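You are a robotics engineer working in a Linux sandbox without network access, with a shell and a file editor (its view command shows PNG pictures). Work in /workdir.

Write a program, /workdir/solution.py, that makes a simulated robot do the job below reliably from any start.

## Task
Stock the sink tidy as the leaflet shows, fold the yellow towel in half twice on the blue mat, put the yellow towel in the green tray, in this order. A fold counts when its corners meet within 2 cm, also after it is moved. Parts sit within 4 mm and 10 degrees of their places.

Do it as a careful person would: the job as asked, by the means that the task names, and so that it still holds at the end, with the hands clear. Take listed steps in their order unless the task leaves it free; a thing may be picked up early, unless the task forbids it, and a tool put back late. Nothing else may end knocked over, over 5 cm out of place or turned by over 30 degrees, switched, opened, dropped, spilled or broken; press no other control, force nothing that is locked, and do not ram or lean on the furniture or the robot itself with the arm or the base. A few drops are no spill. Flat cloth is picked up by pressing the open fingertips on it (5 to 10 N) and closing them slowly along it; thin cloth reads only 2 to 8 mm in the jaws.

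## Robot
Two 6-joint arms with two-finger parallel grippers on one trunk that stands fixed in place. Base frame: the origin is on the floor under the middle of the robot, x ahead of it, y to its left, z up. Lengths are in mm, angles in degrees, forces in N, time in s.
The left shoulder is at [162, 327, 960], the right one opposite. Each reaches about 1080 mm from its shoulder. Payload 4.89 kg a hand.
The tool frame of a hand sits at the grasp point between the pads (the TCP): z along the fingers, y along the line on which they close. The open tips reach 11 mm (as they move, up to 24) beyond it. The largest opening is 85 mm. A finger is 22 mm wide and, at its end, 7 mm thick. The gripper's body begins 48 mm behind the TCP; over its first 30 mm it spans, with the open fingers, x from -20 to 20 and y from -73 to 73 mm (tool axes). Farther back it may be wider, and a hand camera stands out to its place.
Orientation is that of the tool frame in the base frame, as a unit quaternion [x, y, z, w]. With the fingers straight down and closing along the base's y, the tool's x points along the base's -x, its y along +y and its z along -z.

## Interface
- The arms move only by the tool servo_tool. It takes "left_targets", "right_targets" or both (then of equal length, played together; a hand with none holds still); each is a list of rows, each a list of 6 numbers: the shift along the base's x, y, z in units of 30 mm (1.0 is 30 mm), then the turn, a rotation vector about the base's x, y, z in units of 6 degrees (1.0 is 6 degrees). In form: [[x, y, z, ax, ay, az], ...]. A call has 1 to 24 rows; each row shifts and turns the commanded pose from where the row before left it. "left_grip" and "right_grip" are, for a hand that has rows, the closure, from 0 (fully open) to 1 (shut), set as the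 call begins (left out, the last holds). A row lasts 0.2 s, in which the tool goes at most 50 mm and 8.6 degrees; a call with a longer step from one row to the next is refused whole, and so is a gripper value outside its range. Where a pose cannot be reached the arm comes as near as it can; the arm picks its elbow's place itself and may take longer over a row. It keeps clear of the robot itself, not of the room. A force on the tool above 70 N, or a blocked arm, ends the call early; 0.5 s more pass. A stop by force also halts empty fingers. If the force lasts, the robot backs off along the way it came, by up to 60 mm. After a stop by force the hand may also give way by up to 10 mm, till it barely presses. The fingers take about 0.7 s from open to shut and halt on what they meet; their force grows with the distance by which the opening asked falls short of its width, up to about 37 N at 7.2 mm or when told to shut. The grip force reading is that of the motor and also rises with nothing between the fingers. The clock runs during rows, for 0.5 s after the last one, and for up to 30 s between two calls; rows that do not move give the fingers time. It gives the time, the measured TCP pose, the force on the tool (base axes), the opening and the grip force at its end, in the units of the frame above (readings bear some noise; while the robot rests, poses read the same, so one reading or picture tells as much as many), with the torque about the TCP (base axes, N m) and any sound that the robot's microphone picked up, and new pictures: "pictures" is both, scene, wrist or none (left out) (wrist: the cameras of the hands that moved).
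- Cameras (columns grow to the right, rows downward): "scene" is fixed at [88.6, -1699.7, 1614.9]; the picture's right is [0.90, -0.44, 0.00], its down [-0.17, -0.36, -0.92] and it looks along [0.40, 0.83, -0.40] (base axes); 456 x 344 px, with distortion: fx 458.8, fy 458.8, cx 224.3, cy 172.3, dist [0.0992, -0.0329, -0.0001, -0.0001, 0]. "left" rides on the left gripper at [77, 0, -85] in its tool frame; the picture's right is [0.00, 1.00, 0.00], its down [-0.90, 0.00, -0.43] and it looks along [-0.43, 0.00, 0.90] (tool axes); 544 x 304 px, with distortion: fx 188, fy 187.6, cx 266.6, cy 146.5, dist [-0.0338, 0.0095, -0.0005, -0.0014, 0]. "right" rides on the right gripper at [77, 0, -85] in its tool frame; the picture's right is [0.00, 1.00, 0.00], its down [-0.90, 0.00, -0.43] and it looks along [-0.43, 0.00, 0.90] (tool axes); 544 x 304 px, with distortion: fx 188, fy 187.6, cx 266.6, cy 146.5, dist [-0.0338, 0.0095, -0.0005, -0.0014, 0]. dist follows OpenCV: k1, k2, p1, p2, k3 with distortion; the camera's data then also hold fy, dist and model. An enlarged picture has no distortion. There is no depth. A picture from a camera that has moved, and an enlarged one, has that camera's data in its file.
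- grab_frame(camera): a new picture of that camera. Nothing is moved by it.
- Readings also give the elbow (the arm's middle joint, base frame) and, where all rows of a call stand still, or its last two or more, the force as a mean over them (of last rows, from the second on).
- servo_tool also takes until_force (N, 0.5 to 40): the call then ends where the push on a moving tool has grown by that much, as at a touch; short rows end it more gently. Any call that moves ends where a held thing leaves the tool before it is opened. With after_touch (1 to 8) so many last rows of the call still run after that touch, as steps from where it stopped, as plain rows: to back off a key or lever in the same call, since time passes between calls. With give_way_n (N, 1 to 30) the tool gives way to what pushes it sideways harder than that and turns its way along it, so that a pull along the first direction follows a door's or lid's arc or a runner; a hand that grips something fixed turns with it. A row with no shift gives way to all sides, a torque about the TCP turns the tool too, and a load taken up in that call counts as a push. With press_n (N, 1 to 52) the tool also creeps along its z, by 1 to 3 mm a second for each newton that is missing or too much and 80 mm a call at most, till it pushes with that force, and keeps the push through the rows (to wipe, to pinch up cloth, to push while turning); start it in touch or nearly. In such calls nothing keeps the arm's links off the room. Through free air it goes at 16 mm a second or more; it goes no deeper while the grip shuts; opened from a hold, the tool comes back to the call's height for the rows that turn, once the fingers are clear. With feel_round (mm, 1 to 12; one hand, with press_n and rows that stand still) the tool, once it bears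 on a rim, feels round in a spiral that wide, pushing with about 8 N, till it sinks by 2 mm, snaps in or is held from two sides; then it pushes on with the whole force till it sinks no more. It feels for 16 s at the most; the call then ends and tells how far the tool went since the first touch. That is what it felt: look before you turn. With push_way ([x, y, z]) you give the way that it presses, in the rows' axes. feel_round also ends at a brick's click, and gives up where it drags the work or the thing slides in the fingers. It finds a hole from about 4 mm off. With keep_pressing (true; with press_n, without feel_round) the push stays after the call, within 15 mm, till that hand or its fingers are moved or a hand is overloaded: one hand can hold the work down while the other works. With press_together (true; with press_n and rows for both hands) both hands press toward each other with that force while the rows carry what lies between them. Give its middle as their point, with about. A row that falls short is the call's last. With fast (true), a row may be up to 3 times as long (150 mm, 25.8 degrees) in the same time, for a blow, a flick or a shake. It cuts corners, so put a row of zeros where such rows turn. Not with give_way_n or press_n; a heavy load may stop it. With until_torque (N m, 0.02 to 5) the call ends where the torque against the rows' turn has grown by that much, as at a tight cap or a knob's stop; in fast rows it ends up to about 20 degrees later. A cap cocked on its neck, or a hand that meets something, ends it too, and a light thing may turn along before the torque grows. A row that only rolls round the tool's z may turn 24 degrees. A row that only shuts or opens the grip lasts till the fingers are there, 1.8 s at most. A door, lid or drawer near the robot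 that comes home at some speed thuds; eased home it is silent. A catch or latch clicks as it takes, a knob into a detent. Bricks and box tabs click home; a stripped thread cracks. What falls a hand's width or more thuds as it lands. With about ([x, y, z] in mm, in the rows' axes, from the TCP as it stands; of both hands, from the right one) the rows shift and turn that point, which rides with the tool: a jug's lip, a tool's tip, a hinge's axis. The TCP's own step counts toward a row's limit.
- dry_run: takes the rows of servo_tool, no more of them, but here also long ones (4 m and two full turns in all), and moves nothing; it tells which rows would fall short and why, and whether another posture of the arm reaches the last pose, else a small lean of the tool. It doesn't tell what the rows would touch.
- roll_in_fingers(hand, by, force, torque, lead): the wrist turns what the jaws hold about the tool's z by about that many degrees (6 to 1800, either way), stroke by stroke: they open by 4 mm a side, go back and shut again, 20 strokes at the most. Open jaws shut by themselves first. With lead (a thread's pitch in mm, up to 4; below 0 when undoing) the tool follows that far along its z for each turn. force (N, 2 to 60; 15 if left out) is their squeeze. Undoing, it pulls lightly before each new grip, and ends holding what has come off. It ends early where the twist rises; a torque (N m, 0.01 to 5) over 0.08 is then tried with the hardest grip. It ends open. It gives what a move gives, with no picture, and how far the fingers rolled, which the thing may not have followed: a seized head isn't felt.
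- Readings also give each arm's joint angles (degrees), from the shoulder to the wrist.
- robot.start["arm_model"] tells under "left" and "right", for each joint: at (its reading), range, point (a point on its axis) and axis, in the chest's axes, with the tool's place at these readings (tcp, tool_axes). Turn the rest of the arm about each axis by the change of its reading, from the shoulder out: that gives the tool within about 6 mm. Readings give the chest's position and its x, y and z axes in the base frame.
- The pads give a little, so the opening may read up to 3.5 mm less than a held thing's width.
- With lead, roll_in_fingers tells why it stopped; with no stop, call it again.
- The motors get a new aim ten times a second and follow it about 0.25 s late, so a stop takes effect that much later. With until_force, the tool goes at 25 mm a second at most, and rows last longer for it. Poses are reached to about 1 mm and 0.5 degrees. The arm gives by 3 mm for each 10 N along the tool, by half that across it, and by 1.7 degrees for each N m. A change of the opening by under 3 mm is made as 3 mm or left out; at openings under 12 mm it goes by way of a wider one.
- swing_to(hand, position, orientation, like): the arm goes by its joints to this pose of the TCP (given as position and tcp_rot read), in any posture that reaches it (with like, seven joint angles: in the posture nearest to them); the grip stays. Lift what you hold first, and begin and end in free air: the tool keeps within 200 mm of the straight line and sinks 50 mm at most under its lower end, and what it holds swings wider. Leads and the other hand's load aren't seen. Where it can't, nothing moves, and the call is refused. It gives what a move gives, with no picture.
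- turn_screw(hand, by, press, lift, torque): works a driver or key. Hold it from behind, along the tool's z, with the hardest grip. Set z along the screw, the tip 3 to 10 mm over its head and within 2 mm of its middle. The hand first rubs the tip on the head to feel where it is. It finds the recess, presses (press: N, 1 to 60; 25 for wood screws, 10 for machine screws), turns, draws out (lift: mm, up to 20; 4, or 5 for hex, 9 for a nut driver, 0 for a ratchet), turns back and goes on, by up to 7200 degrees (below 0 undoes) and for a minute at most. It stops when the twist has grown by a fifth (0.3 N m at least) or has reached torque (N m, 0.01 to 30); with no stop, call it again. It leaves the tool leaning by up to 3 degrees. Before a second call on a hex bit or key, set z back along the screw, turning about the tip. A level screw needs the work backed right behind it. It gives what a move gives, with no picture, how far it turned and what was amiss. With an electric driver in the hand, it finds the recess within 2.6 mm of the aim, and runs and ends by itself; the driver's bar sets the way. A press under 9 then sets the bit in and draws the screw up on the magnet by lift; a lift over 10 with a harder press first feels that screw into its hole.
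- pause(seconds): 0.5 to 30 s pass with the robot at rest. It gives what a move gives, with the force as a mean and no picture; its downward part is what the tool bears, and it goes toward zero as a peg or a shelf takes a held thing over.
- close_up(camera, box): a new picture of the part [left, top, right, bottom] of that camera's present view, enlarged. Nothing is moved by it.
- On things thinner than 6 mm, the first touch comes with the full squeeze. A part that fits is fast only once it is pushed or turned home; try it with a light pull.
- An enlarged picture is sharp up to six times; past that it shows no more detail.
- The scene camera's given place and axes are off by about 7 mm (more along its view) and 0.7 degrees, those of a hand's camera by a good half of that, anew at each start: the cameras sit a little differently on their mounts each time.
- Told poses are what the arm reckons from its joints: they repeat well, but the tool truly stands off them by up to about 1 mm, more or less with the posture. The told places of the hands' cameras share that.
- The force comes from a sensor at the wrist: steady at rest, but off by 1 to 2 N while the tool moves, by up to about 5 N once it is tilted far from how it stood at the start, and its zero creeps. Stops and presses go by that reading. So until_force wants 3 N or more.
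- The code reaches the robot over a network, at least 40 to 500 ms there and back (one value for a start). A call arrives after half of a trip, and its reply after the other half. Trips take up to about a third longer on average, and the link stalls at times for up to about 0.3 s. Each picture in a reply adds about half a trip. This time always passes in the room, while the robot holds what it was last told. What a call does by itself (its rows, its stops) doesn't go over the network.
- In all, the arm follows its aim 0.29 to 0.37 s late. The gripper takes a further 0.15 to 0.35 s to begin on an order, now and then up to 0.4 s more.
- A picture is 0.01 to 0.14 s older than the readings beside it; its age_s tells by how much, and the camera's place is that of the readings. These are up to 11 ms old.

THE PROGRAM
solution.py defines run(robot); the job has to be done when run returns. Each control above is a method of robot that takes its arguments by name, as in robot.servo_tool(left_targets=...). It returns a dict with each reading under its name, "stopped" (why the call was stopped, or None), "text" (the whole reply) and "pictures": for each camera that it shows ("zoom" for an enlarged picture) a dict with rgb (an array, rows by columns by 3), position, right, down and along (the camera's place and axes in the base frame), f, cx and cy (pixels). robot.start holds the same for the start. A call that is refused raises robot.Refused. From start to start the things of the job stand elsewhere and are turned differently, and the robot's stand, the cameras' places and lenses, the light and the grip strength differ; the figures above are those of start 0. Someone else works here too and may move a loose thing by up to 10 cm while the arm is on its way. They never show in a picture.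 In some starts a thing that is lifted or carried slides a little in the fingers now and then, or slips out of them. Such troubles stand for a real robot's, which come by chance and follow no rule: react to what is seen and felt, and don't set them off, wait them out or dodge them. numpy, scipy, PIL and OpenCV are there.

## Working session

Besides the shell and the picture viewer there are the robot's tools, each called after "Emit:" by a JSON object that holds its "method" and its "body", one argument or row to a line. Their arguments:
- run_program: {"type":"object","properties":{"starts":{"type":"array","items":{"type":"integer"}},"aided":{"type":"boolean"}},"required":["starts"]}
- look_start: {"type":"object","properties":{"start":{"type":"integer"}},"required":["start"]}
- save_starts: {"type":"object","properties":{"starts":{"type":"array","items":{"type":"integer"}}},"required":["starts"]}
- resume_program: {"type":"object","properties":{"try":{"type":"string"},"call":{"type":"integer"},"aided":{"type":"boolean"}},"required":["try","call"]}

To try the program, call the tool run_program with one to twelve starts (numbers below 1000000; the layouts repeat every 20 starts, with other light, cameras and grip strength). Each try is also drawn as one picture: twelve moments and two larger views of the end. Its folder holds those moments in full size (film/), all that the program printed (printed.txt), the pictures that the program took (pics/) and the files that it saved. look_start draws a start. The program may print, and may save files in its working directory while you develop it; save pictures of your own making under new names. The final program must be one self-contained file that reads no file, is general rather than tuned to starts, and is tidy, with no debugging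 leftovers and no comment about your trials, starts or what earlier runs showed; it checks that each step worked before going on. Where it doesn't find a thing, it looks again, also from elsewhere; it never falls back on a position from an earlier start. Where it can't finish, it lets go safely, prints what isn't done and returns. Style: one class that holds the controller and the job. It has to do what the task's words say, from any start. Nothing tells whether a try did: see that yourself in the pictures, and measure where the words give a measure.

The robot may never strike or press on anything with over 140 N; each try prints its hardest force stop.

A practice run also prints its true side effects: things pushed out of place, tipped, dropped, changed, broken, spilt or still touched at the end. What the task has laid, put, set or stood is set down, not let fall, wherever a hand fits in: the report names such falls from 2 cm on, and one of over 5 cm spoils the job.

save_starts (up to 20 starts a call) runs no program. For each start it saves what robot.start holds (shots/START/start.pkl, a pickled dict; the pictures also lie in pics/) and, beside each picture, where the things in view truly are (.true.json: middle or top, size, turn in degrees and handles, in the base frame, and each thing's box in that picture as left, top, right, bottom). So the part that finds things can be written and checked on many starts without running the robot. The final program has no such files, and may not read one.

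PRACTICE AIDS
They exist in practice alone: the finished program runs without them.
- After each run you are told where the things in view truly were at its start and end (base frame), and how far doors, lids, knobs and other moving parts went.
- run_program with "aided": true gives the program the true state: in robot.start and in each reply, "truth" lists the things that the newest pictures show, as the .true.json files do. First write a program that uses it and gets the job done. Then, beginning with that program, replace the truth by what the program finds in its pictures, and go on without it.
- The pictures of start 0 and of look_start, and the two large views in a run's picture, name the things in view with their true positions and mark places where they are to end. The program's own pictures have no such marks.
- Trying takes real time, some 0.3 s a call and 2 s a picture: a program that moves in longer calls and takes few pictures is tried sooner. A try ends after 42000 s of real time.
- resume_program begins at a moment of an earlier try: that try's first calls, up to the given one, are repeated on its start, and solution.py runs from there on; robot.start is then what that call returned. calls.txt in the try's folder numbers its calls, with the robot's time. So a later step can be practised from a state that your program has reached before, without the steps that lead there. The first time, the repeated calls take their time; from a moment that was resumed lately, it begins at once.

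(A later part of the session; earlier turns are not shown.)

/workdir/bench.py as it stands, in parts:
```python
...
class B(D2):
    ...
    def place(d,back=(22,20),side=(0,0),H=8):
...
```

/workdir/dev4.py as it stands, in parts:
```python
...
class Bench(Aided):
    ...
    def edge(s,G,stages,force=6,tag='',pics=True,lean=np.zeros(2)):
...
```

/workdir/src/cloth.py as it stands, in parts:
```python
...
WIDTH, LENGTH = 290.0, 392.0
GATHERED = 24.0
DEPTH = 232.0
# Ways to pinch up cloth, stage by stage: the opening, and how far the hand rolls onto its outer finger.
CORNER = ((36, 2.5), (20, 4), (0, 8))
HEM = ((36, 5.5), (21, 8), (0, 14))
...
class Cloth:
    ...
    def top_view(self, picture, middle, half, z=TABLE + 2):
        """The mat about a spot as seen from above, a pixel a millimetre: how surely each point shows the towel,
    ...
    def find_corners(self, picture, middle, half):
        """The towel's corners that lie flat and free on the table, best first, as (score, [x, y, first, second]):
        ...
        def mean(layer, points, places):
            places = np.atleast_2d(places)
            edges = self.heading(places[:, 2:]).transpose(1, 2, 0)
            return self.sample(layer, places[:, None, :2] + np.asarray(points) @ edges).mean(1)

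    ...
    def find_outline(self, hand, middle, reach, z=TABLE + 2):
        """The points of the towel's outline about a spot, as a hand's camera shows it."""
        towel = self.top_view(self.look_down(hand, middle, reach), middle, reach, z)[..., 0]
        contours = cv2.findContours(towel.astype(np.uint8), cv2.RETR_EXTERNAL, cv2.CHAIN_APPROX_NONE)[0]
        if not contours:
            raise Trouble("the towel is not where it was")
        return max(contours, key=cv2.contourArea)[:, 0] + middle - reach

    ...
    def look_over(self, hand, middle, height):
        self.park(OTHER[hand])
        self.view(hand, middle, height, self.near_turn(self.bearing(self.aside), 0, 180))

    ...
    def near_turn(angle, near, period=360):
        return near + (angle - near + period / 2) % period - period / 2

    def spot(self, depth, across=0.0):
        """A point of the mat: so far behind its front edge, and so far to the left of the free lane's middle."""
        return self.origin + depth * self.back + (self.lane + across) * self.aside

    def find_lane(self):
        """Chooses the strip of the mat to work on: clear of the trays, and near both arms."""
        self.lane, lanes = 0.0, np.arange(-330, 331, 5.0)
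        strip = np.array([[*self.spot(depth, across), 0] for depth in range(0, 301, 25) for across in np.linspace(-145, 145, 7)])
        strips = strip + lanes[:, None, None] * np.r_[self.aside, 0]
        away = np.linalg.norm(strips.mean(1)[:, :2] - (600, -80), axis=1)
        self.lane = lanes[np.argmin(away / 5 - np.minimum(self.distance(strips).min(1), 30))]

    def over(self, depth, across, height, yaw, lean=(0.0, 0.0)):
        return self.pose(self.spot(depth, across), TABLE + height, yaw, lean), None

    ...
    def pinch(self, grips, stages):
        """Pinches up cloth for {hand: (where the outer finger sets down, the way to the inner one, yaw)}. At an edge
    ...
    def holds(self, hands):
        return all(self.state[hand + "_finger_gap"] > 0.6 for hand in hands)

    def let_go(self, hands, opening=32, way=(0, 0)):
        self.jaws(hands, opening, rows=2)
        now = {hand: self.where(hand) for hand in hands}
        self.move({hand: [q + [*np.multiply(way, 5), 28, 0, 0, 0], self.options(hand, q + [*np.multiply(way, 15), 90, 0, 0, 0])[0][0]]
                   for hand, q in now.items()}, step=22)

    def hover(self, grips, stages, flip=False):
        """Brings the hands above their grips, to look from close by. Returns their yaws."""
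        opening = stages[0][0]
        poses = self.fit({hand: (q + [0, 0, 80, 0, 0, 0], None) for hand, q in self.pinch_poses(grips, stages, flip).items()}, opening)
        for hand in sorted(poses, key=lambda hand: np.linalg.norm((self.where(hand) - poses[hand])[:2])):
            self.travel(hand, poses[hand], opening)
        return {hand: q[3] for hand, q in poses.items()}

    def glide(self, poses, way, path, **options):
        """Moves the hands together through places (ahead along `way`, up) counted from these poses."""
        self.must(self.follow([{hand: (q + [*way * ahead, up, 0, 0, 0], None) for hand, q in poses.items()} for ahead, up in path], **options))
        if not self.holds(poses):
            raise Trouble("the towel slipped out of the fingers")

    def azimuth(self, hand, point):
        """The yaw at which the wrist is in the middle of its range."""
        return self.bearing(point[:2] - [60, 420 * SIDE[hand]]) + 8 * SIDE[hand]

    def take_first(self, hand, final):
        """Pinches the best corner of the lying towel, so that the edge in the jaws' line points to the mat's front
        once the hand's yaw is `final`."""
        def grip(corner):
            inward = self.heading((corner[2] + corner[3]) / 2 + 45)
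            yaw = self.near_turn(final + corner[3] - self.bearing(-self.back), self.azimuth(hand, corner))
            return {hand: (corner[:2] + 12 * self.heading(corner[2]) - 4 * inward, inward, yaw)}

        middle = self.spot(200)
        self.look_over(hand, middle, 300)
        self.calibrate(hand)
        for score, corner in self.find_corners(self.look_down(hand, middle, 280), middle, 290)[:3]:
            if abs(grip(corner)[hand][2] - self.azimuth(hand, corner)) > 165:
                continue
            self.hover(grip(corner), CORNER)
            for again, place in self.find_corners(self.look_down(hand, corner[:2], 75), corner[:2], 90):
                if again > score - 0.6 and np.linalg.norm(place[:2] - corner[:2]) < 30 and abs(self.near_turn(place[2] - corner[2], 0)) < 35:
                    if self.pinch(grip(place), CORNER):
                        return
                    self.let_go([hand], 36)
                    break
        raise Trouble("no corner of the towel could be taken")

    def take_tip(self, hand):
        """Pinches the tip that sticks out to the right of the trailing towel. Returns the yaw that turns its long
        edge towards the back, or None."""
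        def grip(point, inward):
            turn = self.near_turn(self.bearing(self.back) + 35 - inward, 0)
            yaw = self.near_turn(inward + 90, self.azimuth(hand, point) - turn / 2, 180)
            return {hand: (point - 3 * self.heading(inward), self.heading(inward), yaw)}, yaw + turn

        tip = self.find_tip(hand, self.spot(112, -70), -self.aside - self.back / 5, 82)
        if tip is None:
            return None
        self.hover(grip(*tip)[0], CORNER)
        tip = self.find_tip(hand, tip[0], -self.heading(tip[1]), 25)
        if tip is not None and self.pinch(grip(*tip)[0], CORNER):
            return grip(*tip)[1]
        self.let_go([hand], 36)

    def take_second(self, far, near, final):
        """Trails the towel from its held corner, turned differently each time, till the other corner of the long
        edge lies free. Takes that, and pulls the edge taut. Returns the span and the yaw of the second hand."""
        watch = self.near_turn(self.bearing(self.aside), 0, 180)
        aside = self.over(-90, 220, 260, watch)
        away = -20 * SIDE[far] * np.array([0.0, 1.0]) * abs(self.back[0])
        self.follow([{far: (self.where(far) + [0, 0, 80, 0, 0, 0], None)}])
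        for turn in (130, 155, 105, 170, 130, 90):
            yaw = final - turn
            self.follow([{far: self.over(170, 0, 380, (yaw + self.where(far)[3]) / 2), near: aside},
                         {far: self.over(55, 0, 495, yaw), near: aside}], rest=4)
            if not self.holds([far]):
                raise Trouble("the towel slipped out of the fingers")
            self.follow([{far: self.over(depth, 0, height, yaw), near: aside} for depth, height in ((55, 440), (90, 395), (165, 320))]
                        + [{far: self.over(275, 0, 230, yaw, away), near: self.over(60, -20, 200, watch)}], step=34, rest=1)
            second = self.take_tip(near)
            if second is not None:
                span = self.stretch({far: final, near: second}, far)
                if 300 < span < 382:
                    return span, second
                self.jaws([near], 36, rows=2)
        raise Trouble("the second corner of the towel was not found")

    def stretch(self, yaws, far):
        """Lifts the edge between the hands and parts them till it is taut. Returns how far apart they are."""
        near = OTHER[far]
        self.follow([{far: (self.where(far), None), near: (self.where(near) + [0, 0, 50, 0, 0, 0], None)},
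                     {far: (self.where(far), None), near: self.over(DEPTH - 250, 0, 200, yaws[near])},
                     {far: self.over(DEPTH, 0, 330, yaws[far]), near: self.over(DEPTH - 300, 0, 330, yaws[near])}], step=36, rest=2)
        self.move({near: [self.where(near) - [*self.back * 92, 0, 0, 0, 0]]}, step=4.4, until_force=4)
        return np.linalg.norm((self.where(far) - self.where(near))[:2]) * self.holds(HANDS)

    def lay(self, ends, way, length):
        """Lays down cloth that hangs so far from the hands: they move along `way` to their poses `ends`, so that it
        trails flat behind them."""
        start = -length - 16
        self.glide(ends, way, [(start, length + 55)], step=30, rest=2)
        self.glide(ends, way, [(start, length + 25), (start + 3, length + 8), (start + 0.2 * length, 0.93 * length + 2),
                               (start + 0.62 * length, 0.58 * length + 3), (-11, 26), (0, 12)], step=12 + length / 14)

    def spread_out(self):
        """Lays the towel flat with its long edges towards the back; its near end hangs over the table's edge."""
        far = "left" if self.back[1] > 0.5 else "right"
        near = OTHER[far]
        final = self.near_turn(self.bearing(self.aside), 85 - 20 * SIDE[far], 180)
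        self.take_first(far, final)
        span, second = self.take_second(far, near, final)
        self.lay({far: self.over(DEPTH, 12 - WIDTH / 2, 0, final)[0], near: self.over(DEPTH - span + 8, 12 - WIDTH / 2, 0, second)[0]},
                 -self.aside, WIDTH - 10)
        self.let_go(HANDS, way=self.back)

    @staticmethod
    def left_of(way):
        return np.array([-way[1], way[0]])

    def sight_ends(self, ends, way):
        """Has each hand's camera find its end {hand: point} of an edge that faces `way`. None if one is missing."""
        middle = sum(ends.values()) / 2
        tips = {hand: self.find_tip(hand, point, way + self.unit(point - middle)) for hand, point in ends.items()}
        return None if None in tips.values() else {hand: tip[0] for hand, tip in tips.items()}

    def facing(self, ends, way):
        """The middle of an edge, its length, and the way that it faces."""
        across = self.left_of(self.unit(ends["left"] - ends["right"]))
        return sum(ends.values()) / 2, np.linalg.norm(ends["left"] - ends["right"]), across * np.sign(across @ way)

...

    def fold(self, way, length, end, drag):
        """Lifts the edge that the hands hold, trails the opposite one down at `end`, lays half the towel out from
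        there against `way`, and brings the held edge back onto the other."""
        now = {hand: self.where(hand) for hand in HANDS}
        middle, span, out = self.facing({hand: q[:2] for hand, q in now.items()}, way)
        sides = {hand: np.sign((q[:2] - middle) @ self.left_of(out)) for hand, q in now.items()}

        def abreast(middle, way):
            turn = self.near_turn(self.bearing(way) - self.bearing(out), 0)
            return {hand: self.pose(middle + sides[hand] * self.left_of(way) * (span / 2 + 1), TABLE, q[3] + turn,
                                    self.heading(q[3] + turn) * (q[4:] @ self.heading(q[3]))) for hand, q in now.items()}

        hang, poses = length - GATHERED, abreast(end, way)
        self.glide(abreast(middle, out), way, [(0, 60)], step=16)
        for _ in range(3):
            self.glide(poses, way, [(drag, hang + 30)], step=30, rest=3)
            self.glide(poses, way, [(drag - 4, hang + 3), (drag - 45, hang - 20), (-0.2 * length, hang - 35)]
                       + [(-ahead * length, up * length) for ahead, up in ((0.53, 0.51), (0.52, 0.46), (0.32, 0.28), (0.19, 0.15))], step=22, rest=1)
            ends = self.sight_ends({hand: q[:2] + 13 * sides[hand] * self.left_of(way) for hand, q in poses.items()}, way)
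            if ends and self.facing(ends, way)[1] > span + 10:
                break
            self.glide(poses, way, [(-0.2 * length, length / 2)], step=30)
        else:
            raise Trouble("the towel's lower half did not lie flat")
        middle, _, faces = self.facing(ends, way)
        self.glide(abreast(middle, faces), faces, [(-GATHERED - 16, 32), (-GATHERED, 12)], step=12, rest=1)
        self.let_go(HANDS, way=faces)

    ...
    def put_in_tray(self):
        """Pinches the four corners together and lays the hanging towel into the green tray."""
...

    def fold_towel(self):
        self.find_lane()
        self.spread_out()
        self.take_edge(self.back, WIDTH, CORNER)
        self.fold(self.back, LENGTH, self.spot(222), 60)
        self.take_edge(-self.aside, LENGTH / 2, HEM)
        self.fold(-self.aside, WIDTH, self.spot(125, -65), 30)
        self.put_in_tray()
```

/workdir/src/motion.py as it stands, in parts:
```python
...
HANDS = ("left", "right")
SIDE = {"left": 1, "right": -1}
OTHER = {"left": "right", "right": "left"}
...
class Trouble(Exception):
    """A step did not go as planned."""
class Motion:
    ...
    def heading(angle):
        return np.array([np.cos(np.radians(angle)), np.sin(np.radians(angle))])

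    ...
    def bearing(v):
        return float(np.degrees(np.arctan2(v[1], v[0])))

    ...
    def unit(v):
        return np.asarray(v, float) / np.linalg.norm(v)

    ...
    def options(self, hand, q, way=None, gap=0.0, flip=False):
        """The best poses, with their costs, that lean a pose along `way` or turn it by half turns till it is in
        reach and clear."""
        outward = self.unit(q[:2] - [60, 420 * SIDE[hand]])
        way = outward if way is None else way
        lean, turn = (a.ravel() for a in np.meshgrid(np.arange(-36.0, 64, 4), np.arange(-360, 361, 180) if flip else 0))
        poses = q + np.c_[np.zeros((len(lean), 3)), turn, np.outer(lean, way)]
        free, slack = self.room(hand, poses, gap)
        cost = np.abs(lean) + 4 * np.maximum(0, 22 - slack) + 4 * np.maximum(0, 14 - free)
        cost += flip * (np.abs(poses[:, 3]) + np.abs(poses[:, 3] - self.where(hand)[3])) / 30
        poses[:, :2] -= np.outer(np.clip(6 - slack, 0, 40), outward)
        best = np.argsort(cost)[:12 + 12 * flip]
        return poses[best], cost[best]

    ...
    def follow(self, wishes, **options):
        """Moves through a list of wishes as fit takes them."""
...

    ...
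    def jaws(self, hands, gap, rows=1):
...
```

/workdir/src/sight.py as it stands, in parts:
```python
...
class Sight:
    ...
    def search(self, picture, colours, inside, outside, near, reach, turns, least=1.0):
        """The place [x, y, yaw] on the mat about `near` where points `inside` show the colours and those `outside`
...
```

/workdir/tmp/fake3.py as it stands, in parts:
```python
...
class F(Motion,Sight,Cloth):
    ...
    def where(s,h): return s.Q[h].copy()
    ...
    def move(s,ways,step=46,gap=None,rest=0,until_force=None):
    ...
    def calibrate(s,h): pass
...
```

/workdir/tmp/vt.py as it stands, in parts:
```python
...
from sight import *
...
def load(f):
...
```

View /workdir/tmp/m.png

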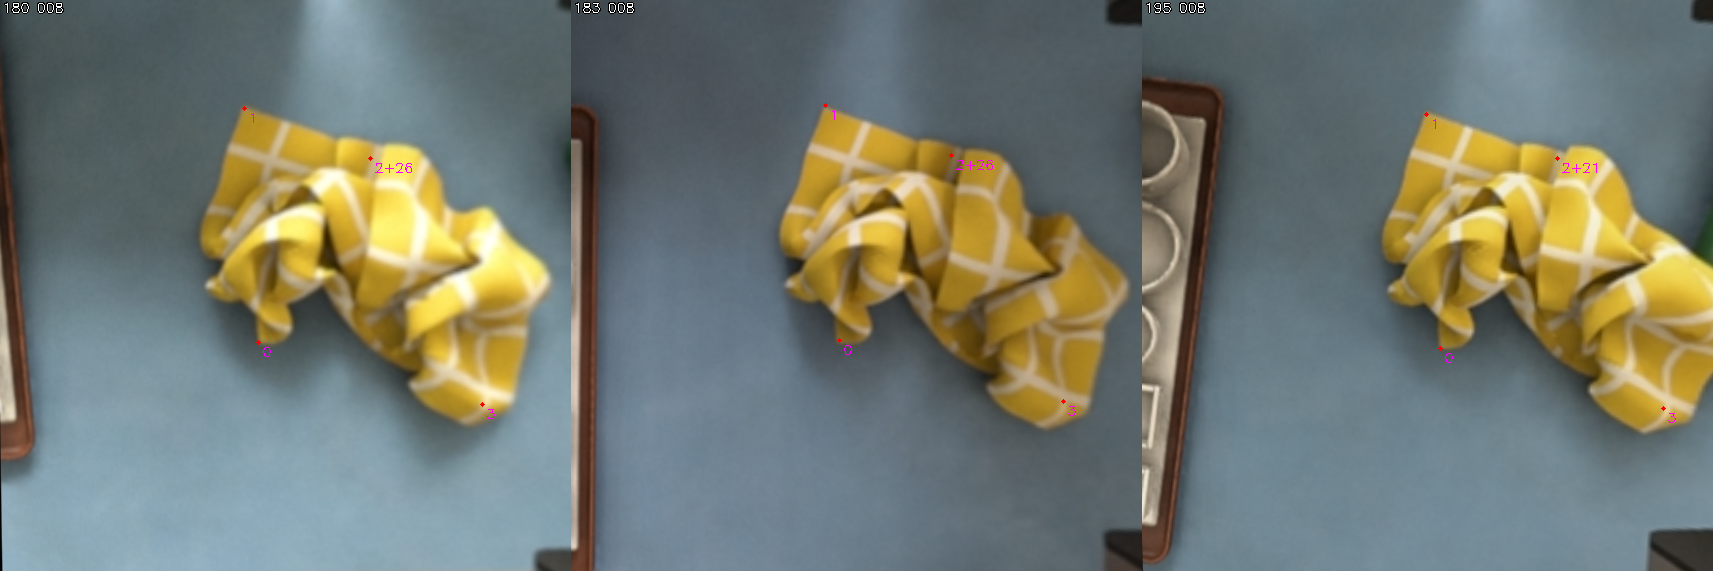

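```bash
cd /workdir/tmp; python wm.py 035 196 'take_first:*' 4 90 0.45 290 20 && cp m.png m_a.png; grep -nE "^(PINCH|TIP|PEEK|HELD|SHEET|TRAY|   !|   press)" ../runs/035_start198/log.txt | sed 's/, /,/g' | cut -c1-210 | tail -48
```

```text
70:   press 95.1 [(-0.2,36.0,0.7,9.1),(-0.9,36.4,0.7,7.8)]
71:   press 96.7 [(1.0,20.4,1.7,7.7),(0.6,20.0,1.1,5.1)]
72:   press 98.5 [(1.2,2.8,5.9,4.6),(0.5,2.8,11.3,5.0)]
74:PINCH (36,2.5) {'l': ([215,123,2],[3,0,-8],2.8),'r': ([229,-142,1],[3,0,-8],2.8)} t 99.9 call 58
77:PEEK fold_hang [[283,146,398],[282,-144,401],[252,-154,24],[267,126,17]] 0.12
78:HELD [('l',0,[13,1,0]),('r',1,[-11,1,-1])] t 105.3 call 61
81:TIP fold l False [(3,[34,-14,12])]
83:TIP fold r ([245,-154],129) [(2,[3,0,0])]
86:PEEK fold_hang [[282,147,396],[282,-145,401],[263,-155,22],[281,125,17]] 0.09
87:HELD [('l',0,[13,1,0]),('r',1,[-11,1,-1])] t 118.5 call 68
90:TIP fold l ([254,132],-151) [(3,[-6,5,12])]
92:TIP fold r ([247,-149],133) [(2,[2,0,0])]
94:PEEK fold_down [[231,139,11],[224,-152,12],[250,-149,0],[248,137,12]] 0.5
95:HELD [('l',0,[13,1,0]),('l',3,[12,18,-1]),('r',1,[-11,1,-1]),('r',2,[-7,27,11])] t 129.7 call 74
101:SHEET take_edge [[240,138,3],[241,-152,2],[250,-149,0],[250,139,9]] 0.5 d12,d03 10 12 spread 291 t 139.4 call 79
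105:TIP take_edge l ([249,-149],138) [(1,[-8,-3,2]),(2,[1,0,0])]
107:TIP take_edge r ([50,-152],48) []
111:   press 152.7 [(1.4,36.0,0.1,5.4),(0.4,36.0,0.6,6.2)]
112:   press 154.8 [(2.7,21.2,2.9,6.9),(1.4,21.6,1.7,5.5)]
113:   press 157.2 [(2.2,3.2,4.5,4.2),(0.9,2.8,12.4,6.5)]
115:PINCH (36,5.5) {'l': ([232,-128,2],[91,-14,-4],2.8),'r': ([65,-136,1],[46,-10,10],2.8)} t 158.6 call 90
118:PEEK fold_hang [[218,-115,36],[228,-96,295],[13,-121,124],[58,-50,9]] 0.11
119:HELD [('l',1,[-18,-1,-1])] t 163.4 call 93
122:TIP fold l ([229,-53],149) [(0,[3,4,12]),(1,[-1,41,42])]
124:TIP fold r False [(3,[28,14,0])]
127:PEEK fold_hang [[230,-119,38],[228,-95,296],[42,-139,119],[36,-53,9]] 0.11
128:HELD [('l',1,[-18,0,-2])] t 173.9 call 99
131:TIP fold l ([233,-63],150) [(0,[-2,3,7]),(1,[-5,51,42])]
133:TIP fold r False [(3,[-25,-35,8])]
136:PEEK fold_hang [[225,-124,37],[227,-96,294],[62,-156,125],[18,-118,0]] 0.13
137:HELD [('l',1,[-18,0,-1])] t 184.1 call 105
140:TIP fold l ([235,-61],151) [(0,[-1,3,7]),(1,[-7,50,43])]
142:TIP fold r ([3,-85],65) [(3,[-23,-13,-3])]
144:PEEK fold_down [[235,-57,7],[219,-40,10],[21,4,2],[-20,-100,-4]] 0.31
145:HELD [('l',0,[-34,-18,1]),('l',1,[-19,0,-1])] t 192.5 call 110
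151:TRAY [([5,-3],0.5,[279,212]),([-3,-3],-0.2,[272,207])]
155:SHEET put_in_tray [[235,-57,7],[218,-74,0],[21,3,2],[-20,-100,-5]] 0.34 d12,d03 212 260 spread 260 t 211.3 call 118
158:TIP put_in_tray l ([234,-58],147) [(0,[1,2,7]),(1,[-16,-15,0])]
161:   press 217.8 [(-1.7,56.4,1.8,7.8)]
162:   ! 219.8 stopped in row 6 (left hand): the held thing left the tool; the comman []
163:   press 219.8 [(2.0,30.4,0.1,1.0)]
164:   press 222.2 [(1.8,3.6,12.6,6.9)]
166:PINCH (56,5) {'l': ([207,-39,2],[-37,-7,-9],3.6)} t 223.6 call 126
169:PEEK lay_hang [[310,-426,276],[313,-422,250],[244,-370,4],[297,-267,47]] 0.18
170:HELD [('l',0,[6,1,-9]),('l',1,[-16,9,2])] t 233.6 call 130
172:PEEK lay_down [[145,-284,30],[150,-279,8],[244,-366,4],[292,-285,20]] 0.27
173:HELD [('l',0,[6,1,-9]),('l',1,[-13,3,5])] t 237.8 call 132
179:SHEET put_in_tray [[135,-272,12],[153,-271,4],[244,-366,4],[292,-285,20]] 0.28 d12,d03 132 158 spread 158 t 247.4 call 137
```

View /workdir/tmp/m_a.png

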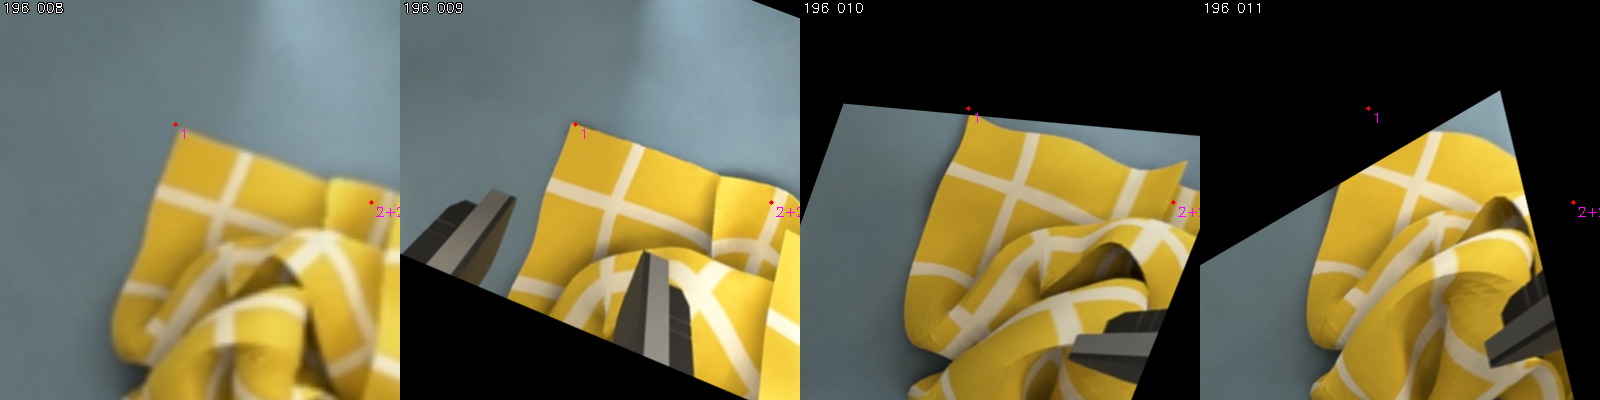

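```bash
cd /workdir/tmp; cat vt.py | head -40; cat m3.py | head -30; python wm.py 035 196 'take_first:2,take_first:3' 2 70 0.25 175 30 && cp m.png m_a.png; grep -n "c0\|straddle" ../bench.py | head; grep -n "def first" -A28 ../bench.py | cut -c1-200
```

```text
import sys; sys.path[:0]=['/workdir','/workdir/src']
from sight import *
import pickle,glob
np.set_printoptions(precision=1,suppress=True,linewidth=170)
L=pickle.load(open('/workdir/tmp/layouts.pkl','rb'))
class V(Motion,Sight):
    def snap(s,picture,outline,put,start,spans,**k):
        r=Sight.snap(s,picture,outline,put,start,spans,**k); s.drawn=s.project(picture,put(outline[0],np.array([r[0]]))[0]); return r
def load(f):
    d=pickle.load(open(f,'rb')); v=V(); v.state=d['state']; vars(v).update(d.get('me',{})); return v,d['pic'],d
def draw(p,px,sc=2,im=None):
    if im is None: im=cv2.resize(p['rgb'][:,:,::-1],None,fx=sc,fy=sc,interpolation=cv2.INTER_CUBIC)
    for u in px: cv2.circle(im,tuple(np.round(((u+0.5)*sc-0.5)*8).astype(int).tolist()),4,(0,0,255),-1,cv2.LINE_AA,3)
    return im
def mont(ims,cols,out='/workdir/tmp/m.png'):
    H=max(i.shape[0] for i in ims);W=max(i.shape[1] for i in ims); M=np.zeros(((len(ims)+cols-1)//cols*H,cols*W,3),np.uint8)
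    for k,i in enumerate(ims): M[k//cols*H:k//cols*H+i.shape[0],k%cols*W:k%cols*W+i.shape[1]]=i
    cv2.imwrite(out,M)
# offline check of find_tip / mask on run 030 pictures
from vt import *
from cloth import *
class W(Motion,Sight,Cloth):
    def look_down(s,*a): return s.p
def ld(f):
    d=pickle.load(open(f,'rb')); v=W(); vars(v).update(d['me']); v.p=d['pic']; return v,np.array([t for t in d['truth'] if t['name']=='yellow towel'][0]['own_corners'])
for d in sorted(glob.glob('/workdir/runs/030_start*')):
    L=open(d+'/log.txt').read().split('\n'); lane=np.array(eval([l for l in L if l.startswith('LANE')][0][5:])); o=[]
    for i,l in enumerate(L):
        if l.startswith(('CORN take_second','SHEET fold_once','CORN take_first')):
            v,C=ld(f'{d}/{L[i-1].split()[1]}.pkl'); v.lane=(lane-v.origin)@v.aside
            if 'first' in l:
                sc,p=v.find_corners(v.p,v.spot(200),290)[0]; o.append(('A',round(float(sc),2),round(np.linalg.norm(C[1,:2]-p[:2]))))
            elif l[0]=='C':
                t=v.find_tip('left',v.spot(112,-70),-v.aside-v.back/5,82)
                o.append(t and (round(np.linalg.norm(C[2,:2]-t[0])),round(v.near_turn(t[1]-v.bearing(v.back),0))))
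            else:
                rim=v.find_outline('right',v.spot(160),240); o.append(['flat']+[(lambda t: t and np.round(t[0]-C[i,:2]).astype(int).tolist())(v.find_tip('right',rim[np.argmax(rim@(v.back+k*v.aside))],v.back+k*v.aside)) for i,k in ((0,1),(1,-1))])
    print(d[-3:],str(o).replace(', ',','))
112:        c0=d.corners(); e=nrm((c0[1]-c0[0])*[1,1,0]); n=np.array([e[1],-e[0],0]); lo,hi={'left':(1,2),'right':(0,3)}[h]; u=-e*SG[h]
113:        g=c0[lo]+n*(12+max(0,(c0[hi]-c0[lo])@n))+u*(o+op/2)
118:        print(name,(o,op,shift,roll,force),log,'gap',d.st[h+'_finger_gap'],'| before',rel(c0[hi]-c0[lo]),'bottom',d.intool(h,c[lo]),'top',d.intool(h,c[hi]),'other moved',I(c[1-lo]-c0[1-lo])[:2],I(c[5-hi]-c0[5-hi])[:2])
120:        c=d.corners(); print('    after: bottom moved',rel(c[lo]-c0[lo]),'top moved',rel(c[hi]-c0[hi]))
17:    def first(d):
18-        g=np.array([645,98,0])+19*unit(-60)-2*unit(30)
19-        if not d.pinch({'left':(g[0],g[1],-105,0,0),'right':(655,-55,90,0,15)},op=38): return False
20-        w=d.hang(530)-5
21-        d.lay(w,[(530,425,0)],hold=2)
22-        d.lay(w,[(540,400,0),(650,330,0),(770,190,0),(830,40,10)])
23-        d.release(LR); return True
24-    def regrasp(d,along=13,side=13,op=38):
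25-        c=d.corners('laid'); a,b=c[2],c[3]; e=nrm((a-b)*[1,1,0]); n=np.array([e[1],-e[0],0]); th=ang(n)
26-        print('tail',I(a),I(b),round(np.linalg.norm(a-b)))
27-        ga,gb=a+n*along-e*side,b+n*along+e*side
28-        ok=d.pinch({'left':(ga[0],ga[1],th-90,0,0),'right':(gb[0],gb[1],th+90,0,0)},op=op,name='rg')
29-        return ok
30-    def fold1(d,back=(6,6),H=8,roll=0,x0=560):
31-        w=d.hang(x0); print('taut',round(2*w)); w-=4
32-        d.lay(w,[(x0,425,0)],hold=3)
33-        c=d.corners('hang2'); print('hang',I(c),d.intool('left',c[2]),d.intool('right',c[3]))
34-        d.lay(w,[(x0+10,395,0),(x0+110,330,0),(x0+230,200,0)],hold=1)
35-        c=d.corners('half'); a,b=c[1],c[0]; e=nrm((a-b)*[1,1,0]); n=np.array([e[1],-e[0],0]); m=(a+b)/2
36-        print('tail',I(a),I(b),round(np.linalg.norm(a-b)))
37-        d.pic('left','half_l')
38-        def f1(dx,z,l): return {h:tip(*(m+e*w*SG[h]+n*(dx+back[i]))[:2],MAT+z,YW[h]+ang(n),*(n[:2]*l)) for i,h in enumerate(LR)}
39-        pts=[f1(190,185,0),f1(105,110,roll/2),f1(20,35,roll),f1(0,H,roll)]
40-        d.mv({h:[p[h] for p in pts] for h in LR},step=22)
41-        d.release(LR)
42-        d.top('fold1',680); c=d.corners(); print('FOLD1',I(c),'err',I(c[2]-c[1]),I(c[3]-c[0]),d.open,'t',d.st['t'])
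43-        return c
44-    def place(d,back=(22,20),side=(0,0),H=8):
45-        c=d.corners('half'); a,b=c[1],c[0]; e=nrm((a-b)*[1,1,0]); n=np.array([e[1],-e[0],0]); m=(a+b)/2
```

View /workdir/tmp/m_a.png

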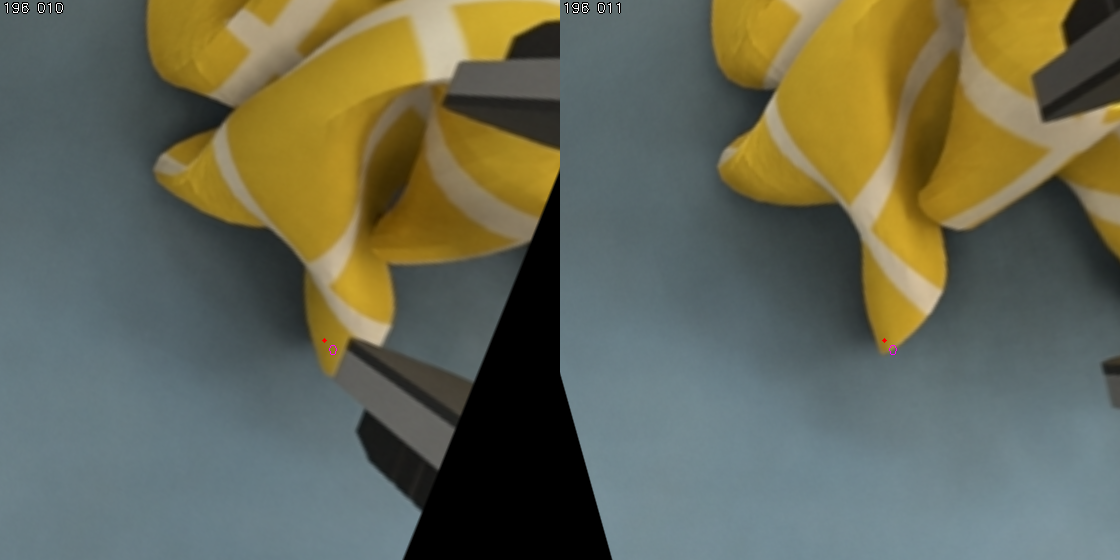

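```bash
cd /workdir/tmp; cat > m4.py <<'E'
from vt import *
from cloth import *
class W(Motion,Sight,Cloth):
    def look_down(s,*a): return s.p
def ld(f):
    d=pickle.load(open(f,'rb')); v=W(); vars(v).update(d['me']); v.p=d['pic']; return v,np.array([t for t in d['truth'] if t['name']=='yellow towel'][0]['own_corners'])
for d in sorted(glob.glob('/workdir/runs/03[05]_start*')):
    f=sorted(glob.glob(d+'/*take_first?.pkl'))[0]; v,C=ld(f); m=C[:,:2].mean(0)
    rim=v.find_outline('left',m,260); st=v.top_view(v.p,m,260)[...,2]; out=[]
    for K in (22,30):
        first, second = (np.degrees(np.arctan2(*(np.roll(rim, step, 0) - rim).T[::-1])) for step in (K, -K))
        angle=(second-first)%360; inward=first+angle/2
        k=np.flatnonzero((angle<122)&(angle==np.min([np.roll(angle,j) for j in range(-10,11)],0))); k=k[np.argsort(angle[k])][:4]
        o=[]
        for j in k:
            dd=np.linalg.norm(C[:,:2]-rim[j],axis=1); i=dd.argmin(); u=(rim[j]-m+260+6*v.heading(inward[j])).astype(int)
            o.append(f"{angle[j]:.0f}:{'c%d'%i if dd[i]<15 else '-'}w{st[u[1]-4:u[1]+5,u[0]-4:u[0]+5].mean()*10:.0f}"+(f"@{v.near_turn(inward[j]-v.bearing(v.back),0):.0f}" if i==0 and dd[i]<15 else ''))
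        out.append(' '.join(o))
    print(d[-3:],' | '.join(out))
E
python m4.py
```

```text
Traceback (most recent call last):
  File "/workdir/tmp/m4.py", line 8, in <module>
    f=sorted(glob.glob(d+'/*take_first?.pkl'))[0]; v,C=ld(f); m=C[:,:2].mean(0)
      ~~~~~~~~~~~~~~~~~~~~~~~~~~~~~~~~~~~~~~~~^^^
IndexError: list index out of range
```

```bash
cd /workdir/tmp; ls ../runs/030_start161 | head -12; sed -i "s#f=sorted(glob.glob(d+'/\*take_first?.pkl'))\[0\]#f=sorted(glob.glob(d+'/*take_first?.pkl')+glob.glob(d+'/00[89]_*.pkl'))[0]#" m4.py; python m4.py
```

```text
001_calibratel.pkl
002_surveyl.pkl
003_calibrater.pkl
004_surveyr.pkl
005_surveyl.pkl
006_surveyr.pkl
007_calibrater.pkl
008_look_downr.pkl
009_look_downr.pkl
010_look_downl.pkl
011_look_downl.pkl
012_taut.png
160 67:c0w6@21 92:c1w0 | 66:c0w5@10 90:c1w0 120:-w3
161 77:c0w1@-16 87:-w1 92:c1w1 102:-w1 | 59:c0w1@-1 90:c1w1 105:-w1 113:-w1
163 81:c0w1@-20 94:-w2 95:c1w1 104:-w1 | 62:c0w1@3 92:c1w1 105:-w0 119:-w3
165 79:c0w1@-20 87:-w1 95:c1w0 102:-w1 | 61:c0w1@2 90:c1w0 103:-w2 114:-w2
167 67:c0w6@23 95:c1w1 | 64:c0w5@12 90:c1w1 120:-w2
171 78:c0w2@-20 87:-w3 92:c1w1 119:-w5 | 60:c0w2@-4 84:c1w1 111:-w1 114:-w4
174 68:c0w3@11 95:c1w1 96:-w1 109:-w2 | 58:c0w3@12 90:c1w1 115:-w3 117:-w1
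178 76:c0w1@-21 94:-w2 94:-w2 95:c1w1 | 61:c0w2@0 91:c1w1 107:-w1 118:-w2
180 77:c0w1@-18 95:c1w1 97:-w2 104:-w1 | 60:c0w2@5 90:c1w1 104:-w1 120:c3w3
181 70:-w4 77:c0w2@-22 83:-w2 89:-w2 | 60:c0w2@-0 68:-w3 90:c1w1 113:-w2
182 77:c0w1@-22 87:-w1 87:-w2 95:c1w1 | 58:c0w1@1 90:c1w1 108:-w2 112:-w2
183 76:c0w1@-21 92:-w2 92:c1w1 106:-w1 | 61:c0w1@-1 90:c1w1 108:-w1 118:-w2
184 78:c0w2@-4 84:-w1 95:c1w1 103:-w2 | 61:c0w2@3 90:c1w1 106:-w1 113:-w1
185 81:c0w2@-4 92:-w2 92:c1w1 108:-w1 | 64:c0w1@1 88:c1w1 107:-w1 117:-w2
187 76:c0w1@-19 92:-w2 92:-w2 92:c1w1 | 58:c0w2@4 89:c1w1 107:-w1 116:-w2
189 74:c0w1@-18 92:c1w1 92:-w1 102:-w1 | 59:c0w2@3 90:c1w1 106:-w1 118:-w2
191 38:-w5 71:-w3 75:-w2 76:c0w1@-19 | 32:-w5 60:c0w2@4 68:-w2 88:c1w0
195 74:c0w1@-16 88:-w1 97:c1w1 120:-w2 | 58:c0w1@-4 92:c1w1 111:-w1 111:-w2
196 78:c0w3@10 92:-w2 92:c1w1 103:-w1 | 63:c0w2@3 90:c1w1 103:-w1 118:-w4
198 82:c0w1@-21 87:-w2 95:c1w1 105:-w0 | 63:c0w1@2 92:c1w1 107:-w1 113:-w2
```

```bash
cd /workdir; cp src/cloth.py tmp/cloth_R1.py
python - <<'E'
import re
s=open('src/cloth.py').read()
def rep(a,b):
    global s
    assert s.count(a)==1,(s.count(a),a)
    s=s.replace(a,b)
def method(name,new):
    global s
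    m=re.search(r'    def '+name+r'\(.*?(?=\n    (?:def |@static)|\Z)',s,re.S); s=s[:m.start()]+new.strip('\n')+'\n'+s[m.end():]
method('find_tip','''
    def tips_of(self, rim, chord):
        """The tips of an outline, sharpest first, as (point, bearing into the cloth, angle)."""
        first, second = (np.degrees(np.arctan2(*(np.roll(rim, step, 0) - rim).T[::-1])) for step in (chord, -chord))
        angle = (second - first) % 360
        sharp = (angle > 40) & (angle < 122) & (angle == np.min([np.roll(angle, k) for k in range(-10, 11)], 0))
        tips = []
        for k in np.flatnonzero(sharp & (len(rim) > 4 * chord)):
            close, inward = np.roll(rim, 8 - k, 0)[:17], first[k] + angle[k] / 2
            tips.append((close[np.argmin(close @ self.heading(inward))], inward, angle[k]))
        return sorted(tips, key=lambda tip: tip[2])

    def find_tip(self, hand, near, way, reach=40, chord=22):
        """The tip of the towel, within reach of a spot, that points along `way` and sticks out farthest, or None."""
        tips = [tip for tip in self.tips_of(self.find_outline(hand, near, reach + 35), chord)
                if np.linalg.norm(tip[0] - near) < reach and self.unit(way) @ self.heading(tip[1]) < -0.5]
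        return max(tips, key=lambda tip: tip[0] @ way, default=None)
''')
method('take_first','''
    def take_first(self, hand, final):
        """Pinches the best corner of the lying towel, so that the edge in the jaws' line points to the mat's front
        once the hand's yaw is `final`. Returns the towel's other tips."""
        def grip(corner):
            second, arm = (corner[2] + corner[3]) / 2 + 45, corner[:2] - [60, 420 * SIDE[hand]]
            skew = np.clip(self.near_turn(self.bearing(arm) + 90 - second, 0, 180), -15, 15) * np.clip(np.linalg.norm(arm) / 50 - 18, 0, 1)
            inward = self.heading(second + skew)
            yaw = self.near_turn(final + second + skew - self.bearing(-self.back), self.azimuth(hand, corner))
            return {hand: (corner[:2] + (12 + skew / 3) * self.heading(corner[2]) - (4 + abs(skew) / 5) * inward, inward, yaw)}

        middle = self.spot(200)
        self.look_over(hand, middle, 300)
        self.calibrate(hand)
        tips = self.tips_of(self.find_outline(hand, middle, 280), 30)
        for score, corner in self.find_corners(self.look_down(hand, middle, 280), middle, 290)[:3]:
            for _ in range(3 * (abs(grip(corner)[hand][2] - self.azimuth(hand, corner)) < 165)):
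                self.hover(grip(corner), CORNER)
                places = [place for again, place in self.find_corners(self.look_down(hand, corner[:2], 75), corner[:2], 90)
                          if again > score - 1 and np.linalg.norm(place[:2] - corner[:2]) < 30 and abs(self.near_turn(place[2] - corner[2], 0)) < 35]
                if not places:
                    break
                corner = places[0]
                if self.pinch(grip(corner), CORNER):
                    return [tip for tip in tips if np.linalg.norm(tip[0] - corner[:2]) > 100]
                self.let_go([hand], 36)
        raise Trouble("no corner of the towel could be taken")

    def take_other(self, hand, tip):
        """Pinches another tip of the lying towel: across it if it is narrow, else along its edge. Returns the yaw
        that turns the edge in the jaws' line to the mat's front, or None."""
        def grip(point, axis, angle):
            narrow = angle < 74
            way = axis - (90 if narrow else 45)
            turn = self.near_turn(self.bearing(-self.back) - way, 0)
            yaw = self.near_turn(way + 90, self.azimuth(hand, point) - turn / 2, 180)
            return {hand: (point + 11 * self.heading(way + 90) - (20 if narrow else 4) * self.heading(way), self.heading(way), yaw)}, yaw + turn

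        for _ in range(3):
            self.hover(grip(*tip)[0], CORNER)
            tip = self.find_tip(hand, tip[0], -self.heading(tip[1]), 30, 30)
            if tip is None:
                return None
            if self.pinch(grip(*tip)[0], CORNER):
                return grip(*tip)[1]
            self.let_go([hand], 36)
''')
rep('''        def grip(point, inward):
            turn = self.near_turn(self.bearing(self.back) + 35''','''        def grip(point, inward, _):
            turn = self.near_turn(self.bearing(self.back) + 35''')
rep('''                span = self.stretch({far: final, near: second}, far)
                if 300 < span < 382:''','''                self.follow([{far: (self.where(far), None), near: (self.where(near) + [0, 0, 50, 0, 0, 0], None)},
                             {far: (self.where(far), None), near: self.over(DEPTH - 250, 0, 200, second)},
                             {far: self.over(DEPTH, 0, 330, final), near: self.over(DEPTH - 300, 0, 330, second)}], step=36, rest=2)
                span = self.stretch(near, -105 * self.back)
                if 315 < span < 398:''')
method('stretch','''
    def stretch(self, hand, shift):
        """Parts the hands till the edge between them is taut. Returns how far apart they are."""
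        self.move({hand: [self.where(hand) + [*shift, 0, 0, 0, 0]]}, step=4.4, until_force=3.5)
        return np.linalg.norm((self.where("left") - self.where("right"))[:2]) * self.holds(HANDS)
''')
method('spread_out','''
    def spread_out(self):
        """Lays the towel down with a short edge flat at the back."""
        far = "left" if self.back[1] > 0.5 else "right"
        near = OTHER[far]
        final = self.near_turn(self.bearing(self.aside), 85 - 20 * SIDE[far], 180)
        tips = self.take_first(far, final)
        second = self.take_other(near, tips[0]) if tips else None
        if second is not None:
            def abreast(depth, span, height):
                return {far: self.over(depth, -span / 2, height, final), near: self.over(depth, span / 2, height, second)}

            self.follow([{hand: (self.where(hand) + [0, 0, 70, 0, 0, 0], None) for hand in HANDS}, abreast(170, 215, 270),
                         abreast(40, 215, 425)], step=32, rest=2)
            span = self.stretch(near, 85 * self.aside)
            if 235 < span < 295:
                self.lay({hand: q for hand, (q, _) in abreast(DEPTH, span - 8, 0).items()}, self.back, 170)
                self.let_go(HANDS, way=self.back)
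                return
            self.jaws([near], 36, rows=2)
        span, second = self.take_second(far, near, final)
        self.lay({far: self.over(DEPTH, 12 - WIDTH / 2, 0, final)[0], near: self.over(DEPTH - span + 8, 12 - WIDTH / 2, 0, second)[0]},
                 -self.aside, WIDTH - 10)
        self.let_go(HANDS, way=self.back)
''')
rep('''    def sight_ends(self, ends, way):''','''    def sight_ends(self, ends, way, reach=40):''')
rep('''way + self.unit(point - middle)) for hand''','''way + self.unit(point - middle), reach) for hand''')
method('take_edge','''
    def take_edge(self, way, width, stages, aslant):
        """Pinches both ends of the towel's edge that faces `way`: square to the edge, or aslant. Returns the ends."""
        def grip(hand, ends, near):
            middle, _, out = self.facing(ends, way)
            along = self.unit(middle - ends[hand])
            slant = aslant or along @ self.back > 0.7
            inward = self.unit(slant * along - out)
            return ends[hand] - self.clearance * inward + 13 * (1 - slant) * along, inward, self.near_turn(self.bearing(inward) + 90, near, 180)

        self.look_over("right", self.spot(160), 260)
        rim = self.find_outline("right", self.spot(160), 240)
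        tips = [rim[np.argmax(rim @ (way + side * self.left_of(way)))] for side in (1, -1)]
        ends = dict(zip(HANDS, sorted(tips, key=lambda point: point @ [1, -1])))
        if abs(self.facing(ends, way)[1] - width) > 28:
            raise Trouble("the towel does not lie flat")
        for _ in range(3):
            yaws = self.hover({hand: grip(hand, ends, 0) for hand in HANDS}, stages, flip=True)
            ends = self.sight_ends(ends, way)
            if not ends:
                break
            if self.pinch({hand: grip(hand, ends, yaws[hand]) for hand in HANDS}, stages):
                return ends
            self.let_go(HANDS, way=way)
        raise Trouble("the towel's edge was not gripped at both ends")
''')
rep('''    def fold(self, way, length, end, drag):''','''    def fold(self, held, way, length, end, drag):''')
rep('''        hang, poses = length - GATHERED, abreast(end, way)
        self.glide(abreast(middle, out), way, [(0, 60)], step=16)
''','''        inset, width = (self.facing(held, way)[0] - middle) @ out, self.facing(held, way)[1]
        hang, poses = length - inset, abreast(end, way)
        self.glide(abreast(middle, out), way, [(0, 60)], step=16)
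''')
rep('''            ends = self.sight_ends({hand: q[:2] + 13 * sides[hand] * self.left_of(way) for hand, q in poses.items()}, way)
            if ends and self.facing(ends, way)[1] > span + 10:''','''            ends = self.sight_ends({hand: end + way * drag / 2 + sides[hand] * self.left_of(way) * width / 2 for hand in HANDS}, way, 52)
            if ends and self.facing(ends, way)[1] > width - 18:''')
rep('''[(-GATHERED - 16, 32), (-GATHERED, 12)]''','''[(-inset - 9, 32), (7 - inset, 12)]''')
rep('GATHERED = 24.0\n','')
method('fold_towel','''
    def fold_towel(self):
        self.find_lane()
        self.spread_out()
        self.clearance = 4
        self.fold(self.take_edge(self.back, WIDTH, CORNER, False), self.back, LENGTH, self.spot(212), 60)
        self.clearance = self.variant[2]
        self.fold(self.take_edge(-self.aside, LENGTH / 2, *self.variant[:2]), -self.aside, WIDTH, self.spot(140, -55), 30)
        self.put_in_tray()
''')
open('src/cloth.py','w').write(s)
m=open('src/motion.py').read(); m=m.replace('4 * np.maximum(0, 22 - slack)','4 * np.maximum(0, 13 - slack)'); open('src/motion.py','w').write(m)
E
cat tmp/fake3.py; cat devlib.py | grep -n "def index" -A12
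```

```text
# kinematic check of the cloth pipeline
import sys; sys.path[:0]=['/workdir','/workdir/src']
from cloth import *
import pickle
LAY=pickle.load(open('/workdir/tmp/layouts.pkl','rb'))
I=lambda a: np.round(a).astype(int).tolist()
class F(Motion,Sight,Cloth):
    def __init__(s,n,var=0):
        L=s.L=LAY[n]; s.var=var; short=n in(3,6,18); t=L['white sink tidy']; c=np.array(t['centre'][:2]); side=-s.heading(t['yaw']); g=L['linen tray']
        s.C=np.array(L['yellow towel']['own_corners'])
        s.back=np.array([0,1.]) if short else np.array([1.,0]); s.aside=np.array([-s.back[1],s.back[0]]); s.origin=np.array([715,-230.]) if short else np.array([620,L['yellow towel']['centre'][1]+13])
        s.blocks={'brown tray':(c+side*50,t['yaw'],(190,330),752),'tidy':(c,t['yaw'],(64,282),790),'brush':(c+s.heading(t['yaw']+90)*46,t['yaw'],(47,47),812),'bottle':(c+s.heading(t['yaw']+90)*110,t['yaw'],(46,46),880),'green tray':(np.array(g['top'][:2]),g['yaw']+90,(272,207),768)}
        for k,(d,h) in enumerate(((425,60),(450,120),(480,190),(510,270))): s.blocks[k]=(s.origin+s.back*(d+150),s.bearing(s.back),(300,1200),TABLE+h)
        s.Q={h:s.pose((430,470*SIDE[h]),1090) for h in HANDS}; s.state={h+k:v for h in HANDS for k,v in (('_finger_gap',2),('_grasp_force',30),('_ft_force',[0,0,0]))}; s.bad=[]; s.t=0; s.nc=0; s.no=0; s.all=[]
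    def where(s,h): return s.Q[h].copy()
    def servo(s,**k):
        s.t+=0.8+0.2*max(len(v) for v in k.values() if isinstance(v,list))
        for h in HANDS:
            if h+'_targets' in k:
                r=np.sum(k[h+'_targets'],0); s.Q[h]=s.Q[h]+[*(r[:3]*30+TIP*np.radians(6)*np.array([-r[4],r[3],0])),0,-r[4]*6,r[3]*6]
                s.state[h+'_ft_force']=[0,0,6*('press_n' in k)]
        return {'stopped':None}
    def move(s,ways,step=46,gap=None,rest=0,until_force=None):
        if until_force: ways={h:[s.Q[h]+(w[0]-s.Q[h])*.55] for h,w in ways.items()}
        P=s.spread(ways,step); n=len(next(iter(P.values()))); g=gap if gap is not None else 30; s.t+=0.2*(n+rest)+0.6
        w=[(h[0],I([x.min() for x in s.room(h,P[h],g)])) for h in P]; ap=s.apart(*[P[h] if h in P else np.repeat(s.where(h)[None],n,0) for h in HANDS],g).min()
        f=sys._getframe(1); who=[]
        while f.f_code.co_name!='fold_towel': who.append(f.f_code.co_name); f=f.f_back
        why=[]
        for h in P:
            B,R,_=s.arm(h,P[h],g); keep=s.blocks
            for k in keep:
                s.blocks={k:keep[k]}; d=(s.distance(B[:,:-10])-R[:-10]).min(0)
                if d.min()<3: why.append((h[0],k,int(d.argmin())))
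            s.blocks=keep
        rec=('/'.join(who[::-1][-3:]),{h[0]:I(ways[h][-1]) for h in ways},[x[1] for x in w],round(ap),why); s.all.append(rec)
        if min(min(x[1]) for x in w)<3 or ap<5: s.bad.append(rec)
        for h in ways: s.Q[h]=np.array(ways[h][-1]); s.state[h+'_ft_force']=[0,0,0]
    def look(s,*a,**k): return None
    def calibrate(s,h): pass
    def find_corners(s,p,m,half):
        s.nc+=1; b=s.bearing(s.back)
        if s.nc<3: return [(1.7,np.r_[s.C[1,:2],b+165,b+256])]
        if s.nc<5: return []
        d,a,f=[(90,-70,15),(130,-60,-90),(70,60,-20),(120,50,-100)][s.var]
        return [(1.6,np.r_[s.spot(d,a),b+f,b+f+88])]
    def find_outline(s,hand,m,reach,z=0):
        s.no+=1; lo,hi,r,l=[(0,DEPTH+24,-145,145),(25,222,-145,145),(25,222,-65,82),(0,1,0,1)][s.no-1]
        return np.array([s.spot(a,b) for a in (lo,hi) for b in (r,l)])
    def find_tip(s,hand,near,way,reach=40):
        d,a,f=[(110,-80,60),(160,-90,95),(70,-50,20),(150,-55,130)][s.var]
        return (s.spot(d,a),s.bearing(s.back)+f) if reach in(75,25) else (near,0)
    def find_tray(s,hand): s.look_over(hand,s.blocks['green tray'][0],280)
if __name__=='__main__':
  for a in sys.argv[1:]:
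    n,var=map(int,(a+':0').split(':')[:2]); d=F(n,var); d.fold_towel()
    strip=np.array([[*d.spot(x,y),0] for x in range(0,301,25) for y in (-145,145)])
    if d.bad or len(sys.argv)<4: print(a,'lane',I(d.spot(140)),'free',round(d.distance(strip).min()),'t',round(d.t),d.plan_carry()[:2])
    for b in d.bad: print('    ',*b)
82:def index():
83-    import os
84-    for i in range(100):
85-        try:
86-            os.close(os.open(f'/workdir/tmp/idx/{i}',os.O_CREAT|os.O_EXCL)); return i
87-        except FileExistsError: pass
88-def unit(a): return np.array([np.cos(np.radians(a)),np.sin(np.radians(a)),0])
89-Z=[[0]*6]
90-
91-def ortho(p,c,half,z=741,s=1.0):
92-    "top view, rows = -x (far is up), columns = -y"
93-    n=int(2*half/s); i,j=np.mgrid[:n,:n]
94-    X=np.c_[c[0]+half-i.ravel()*s,c[1]+half-j.ravel()*s,np.full(n*n,z)]
```

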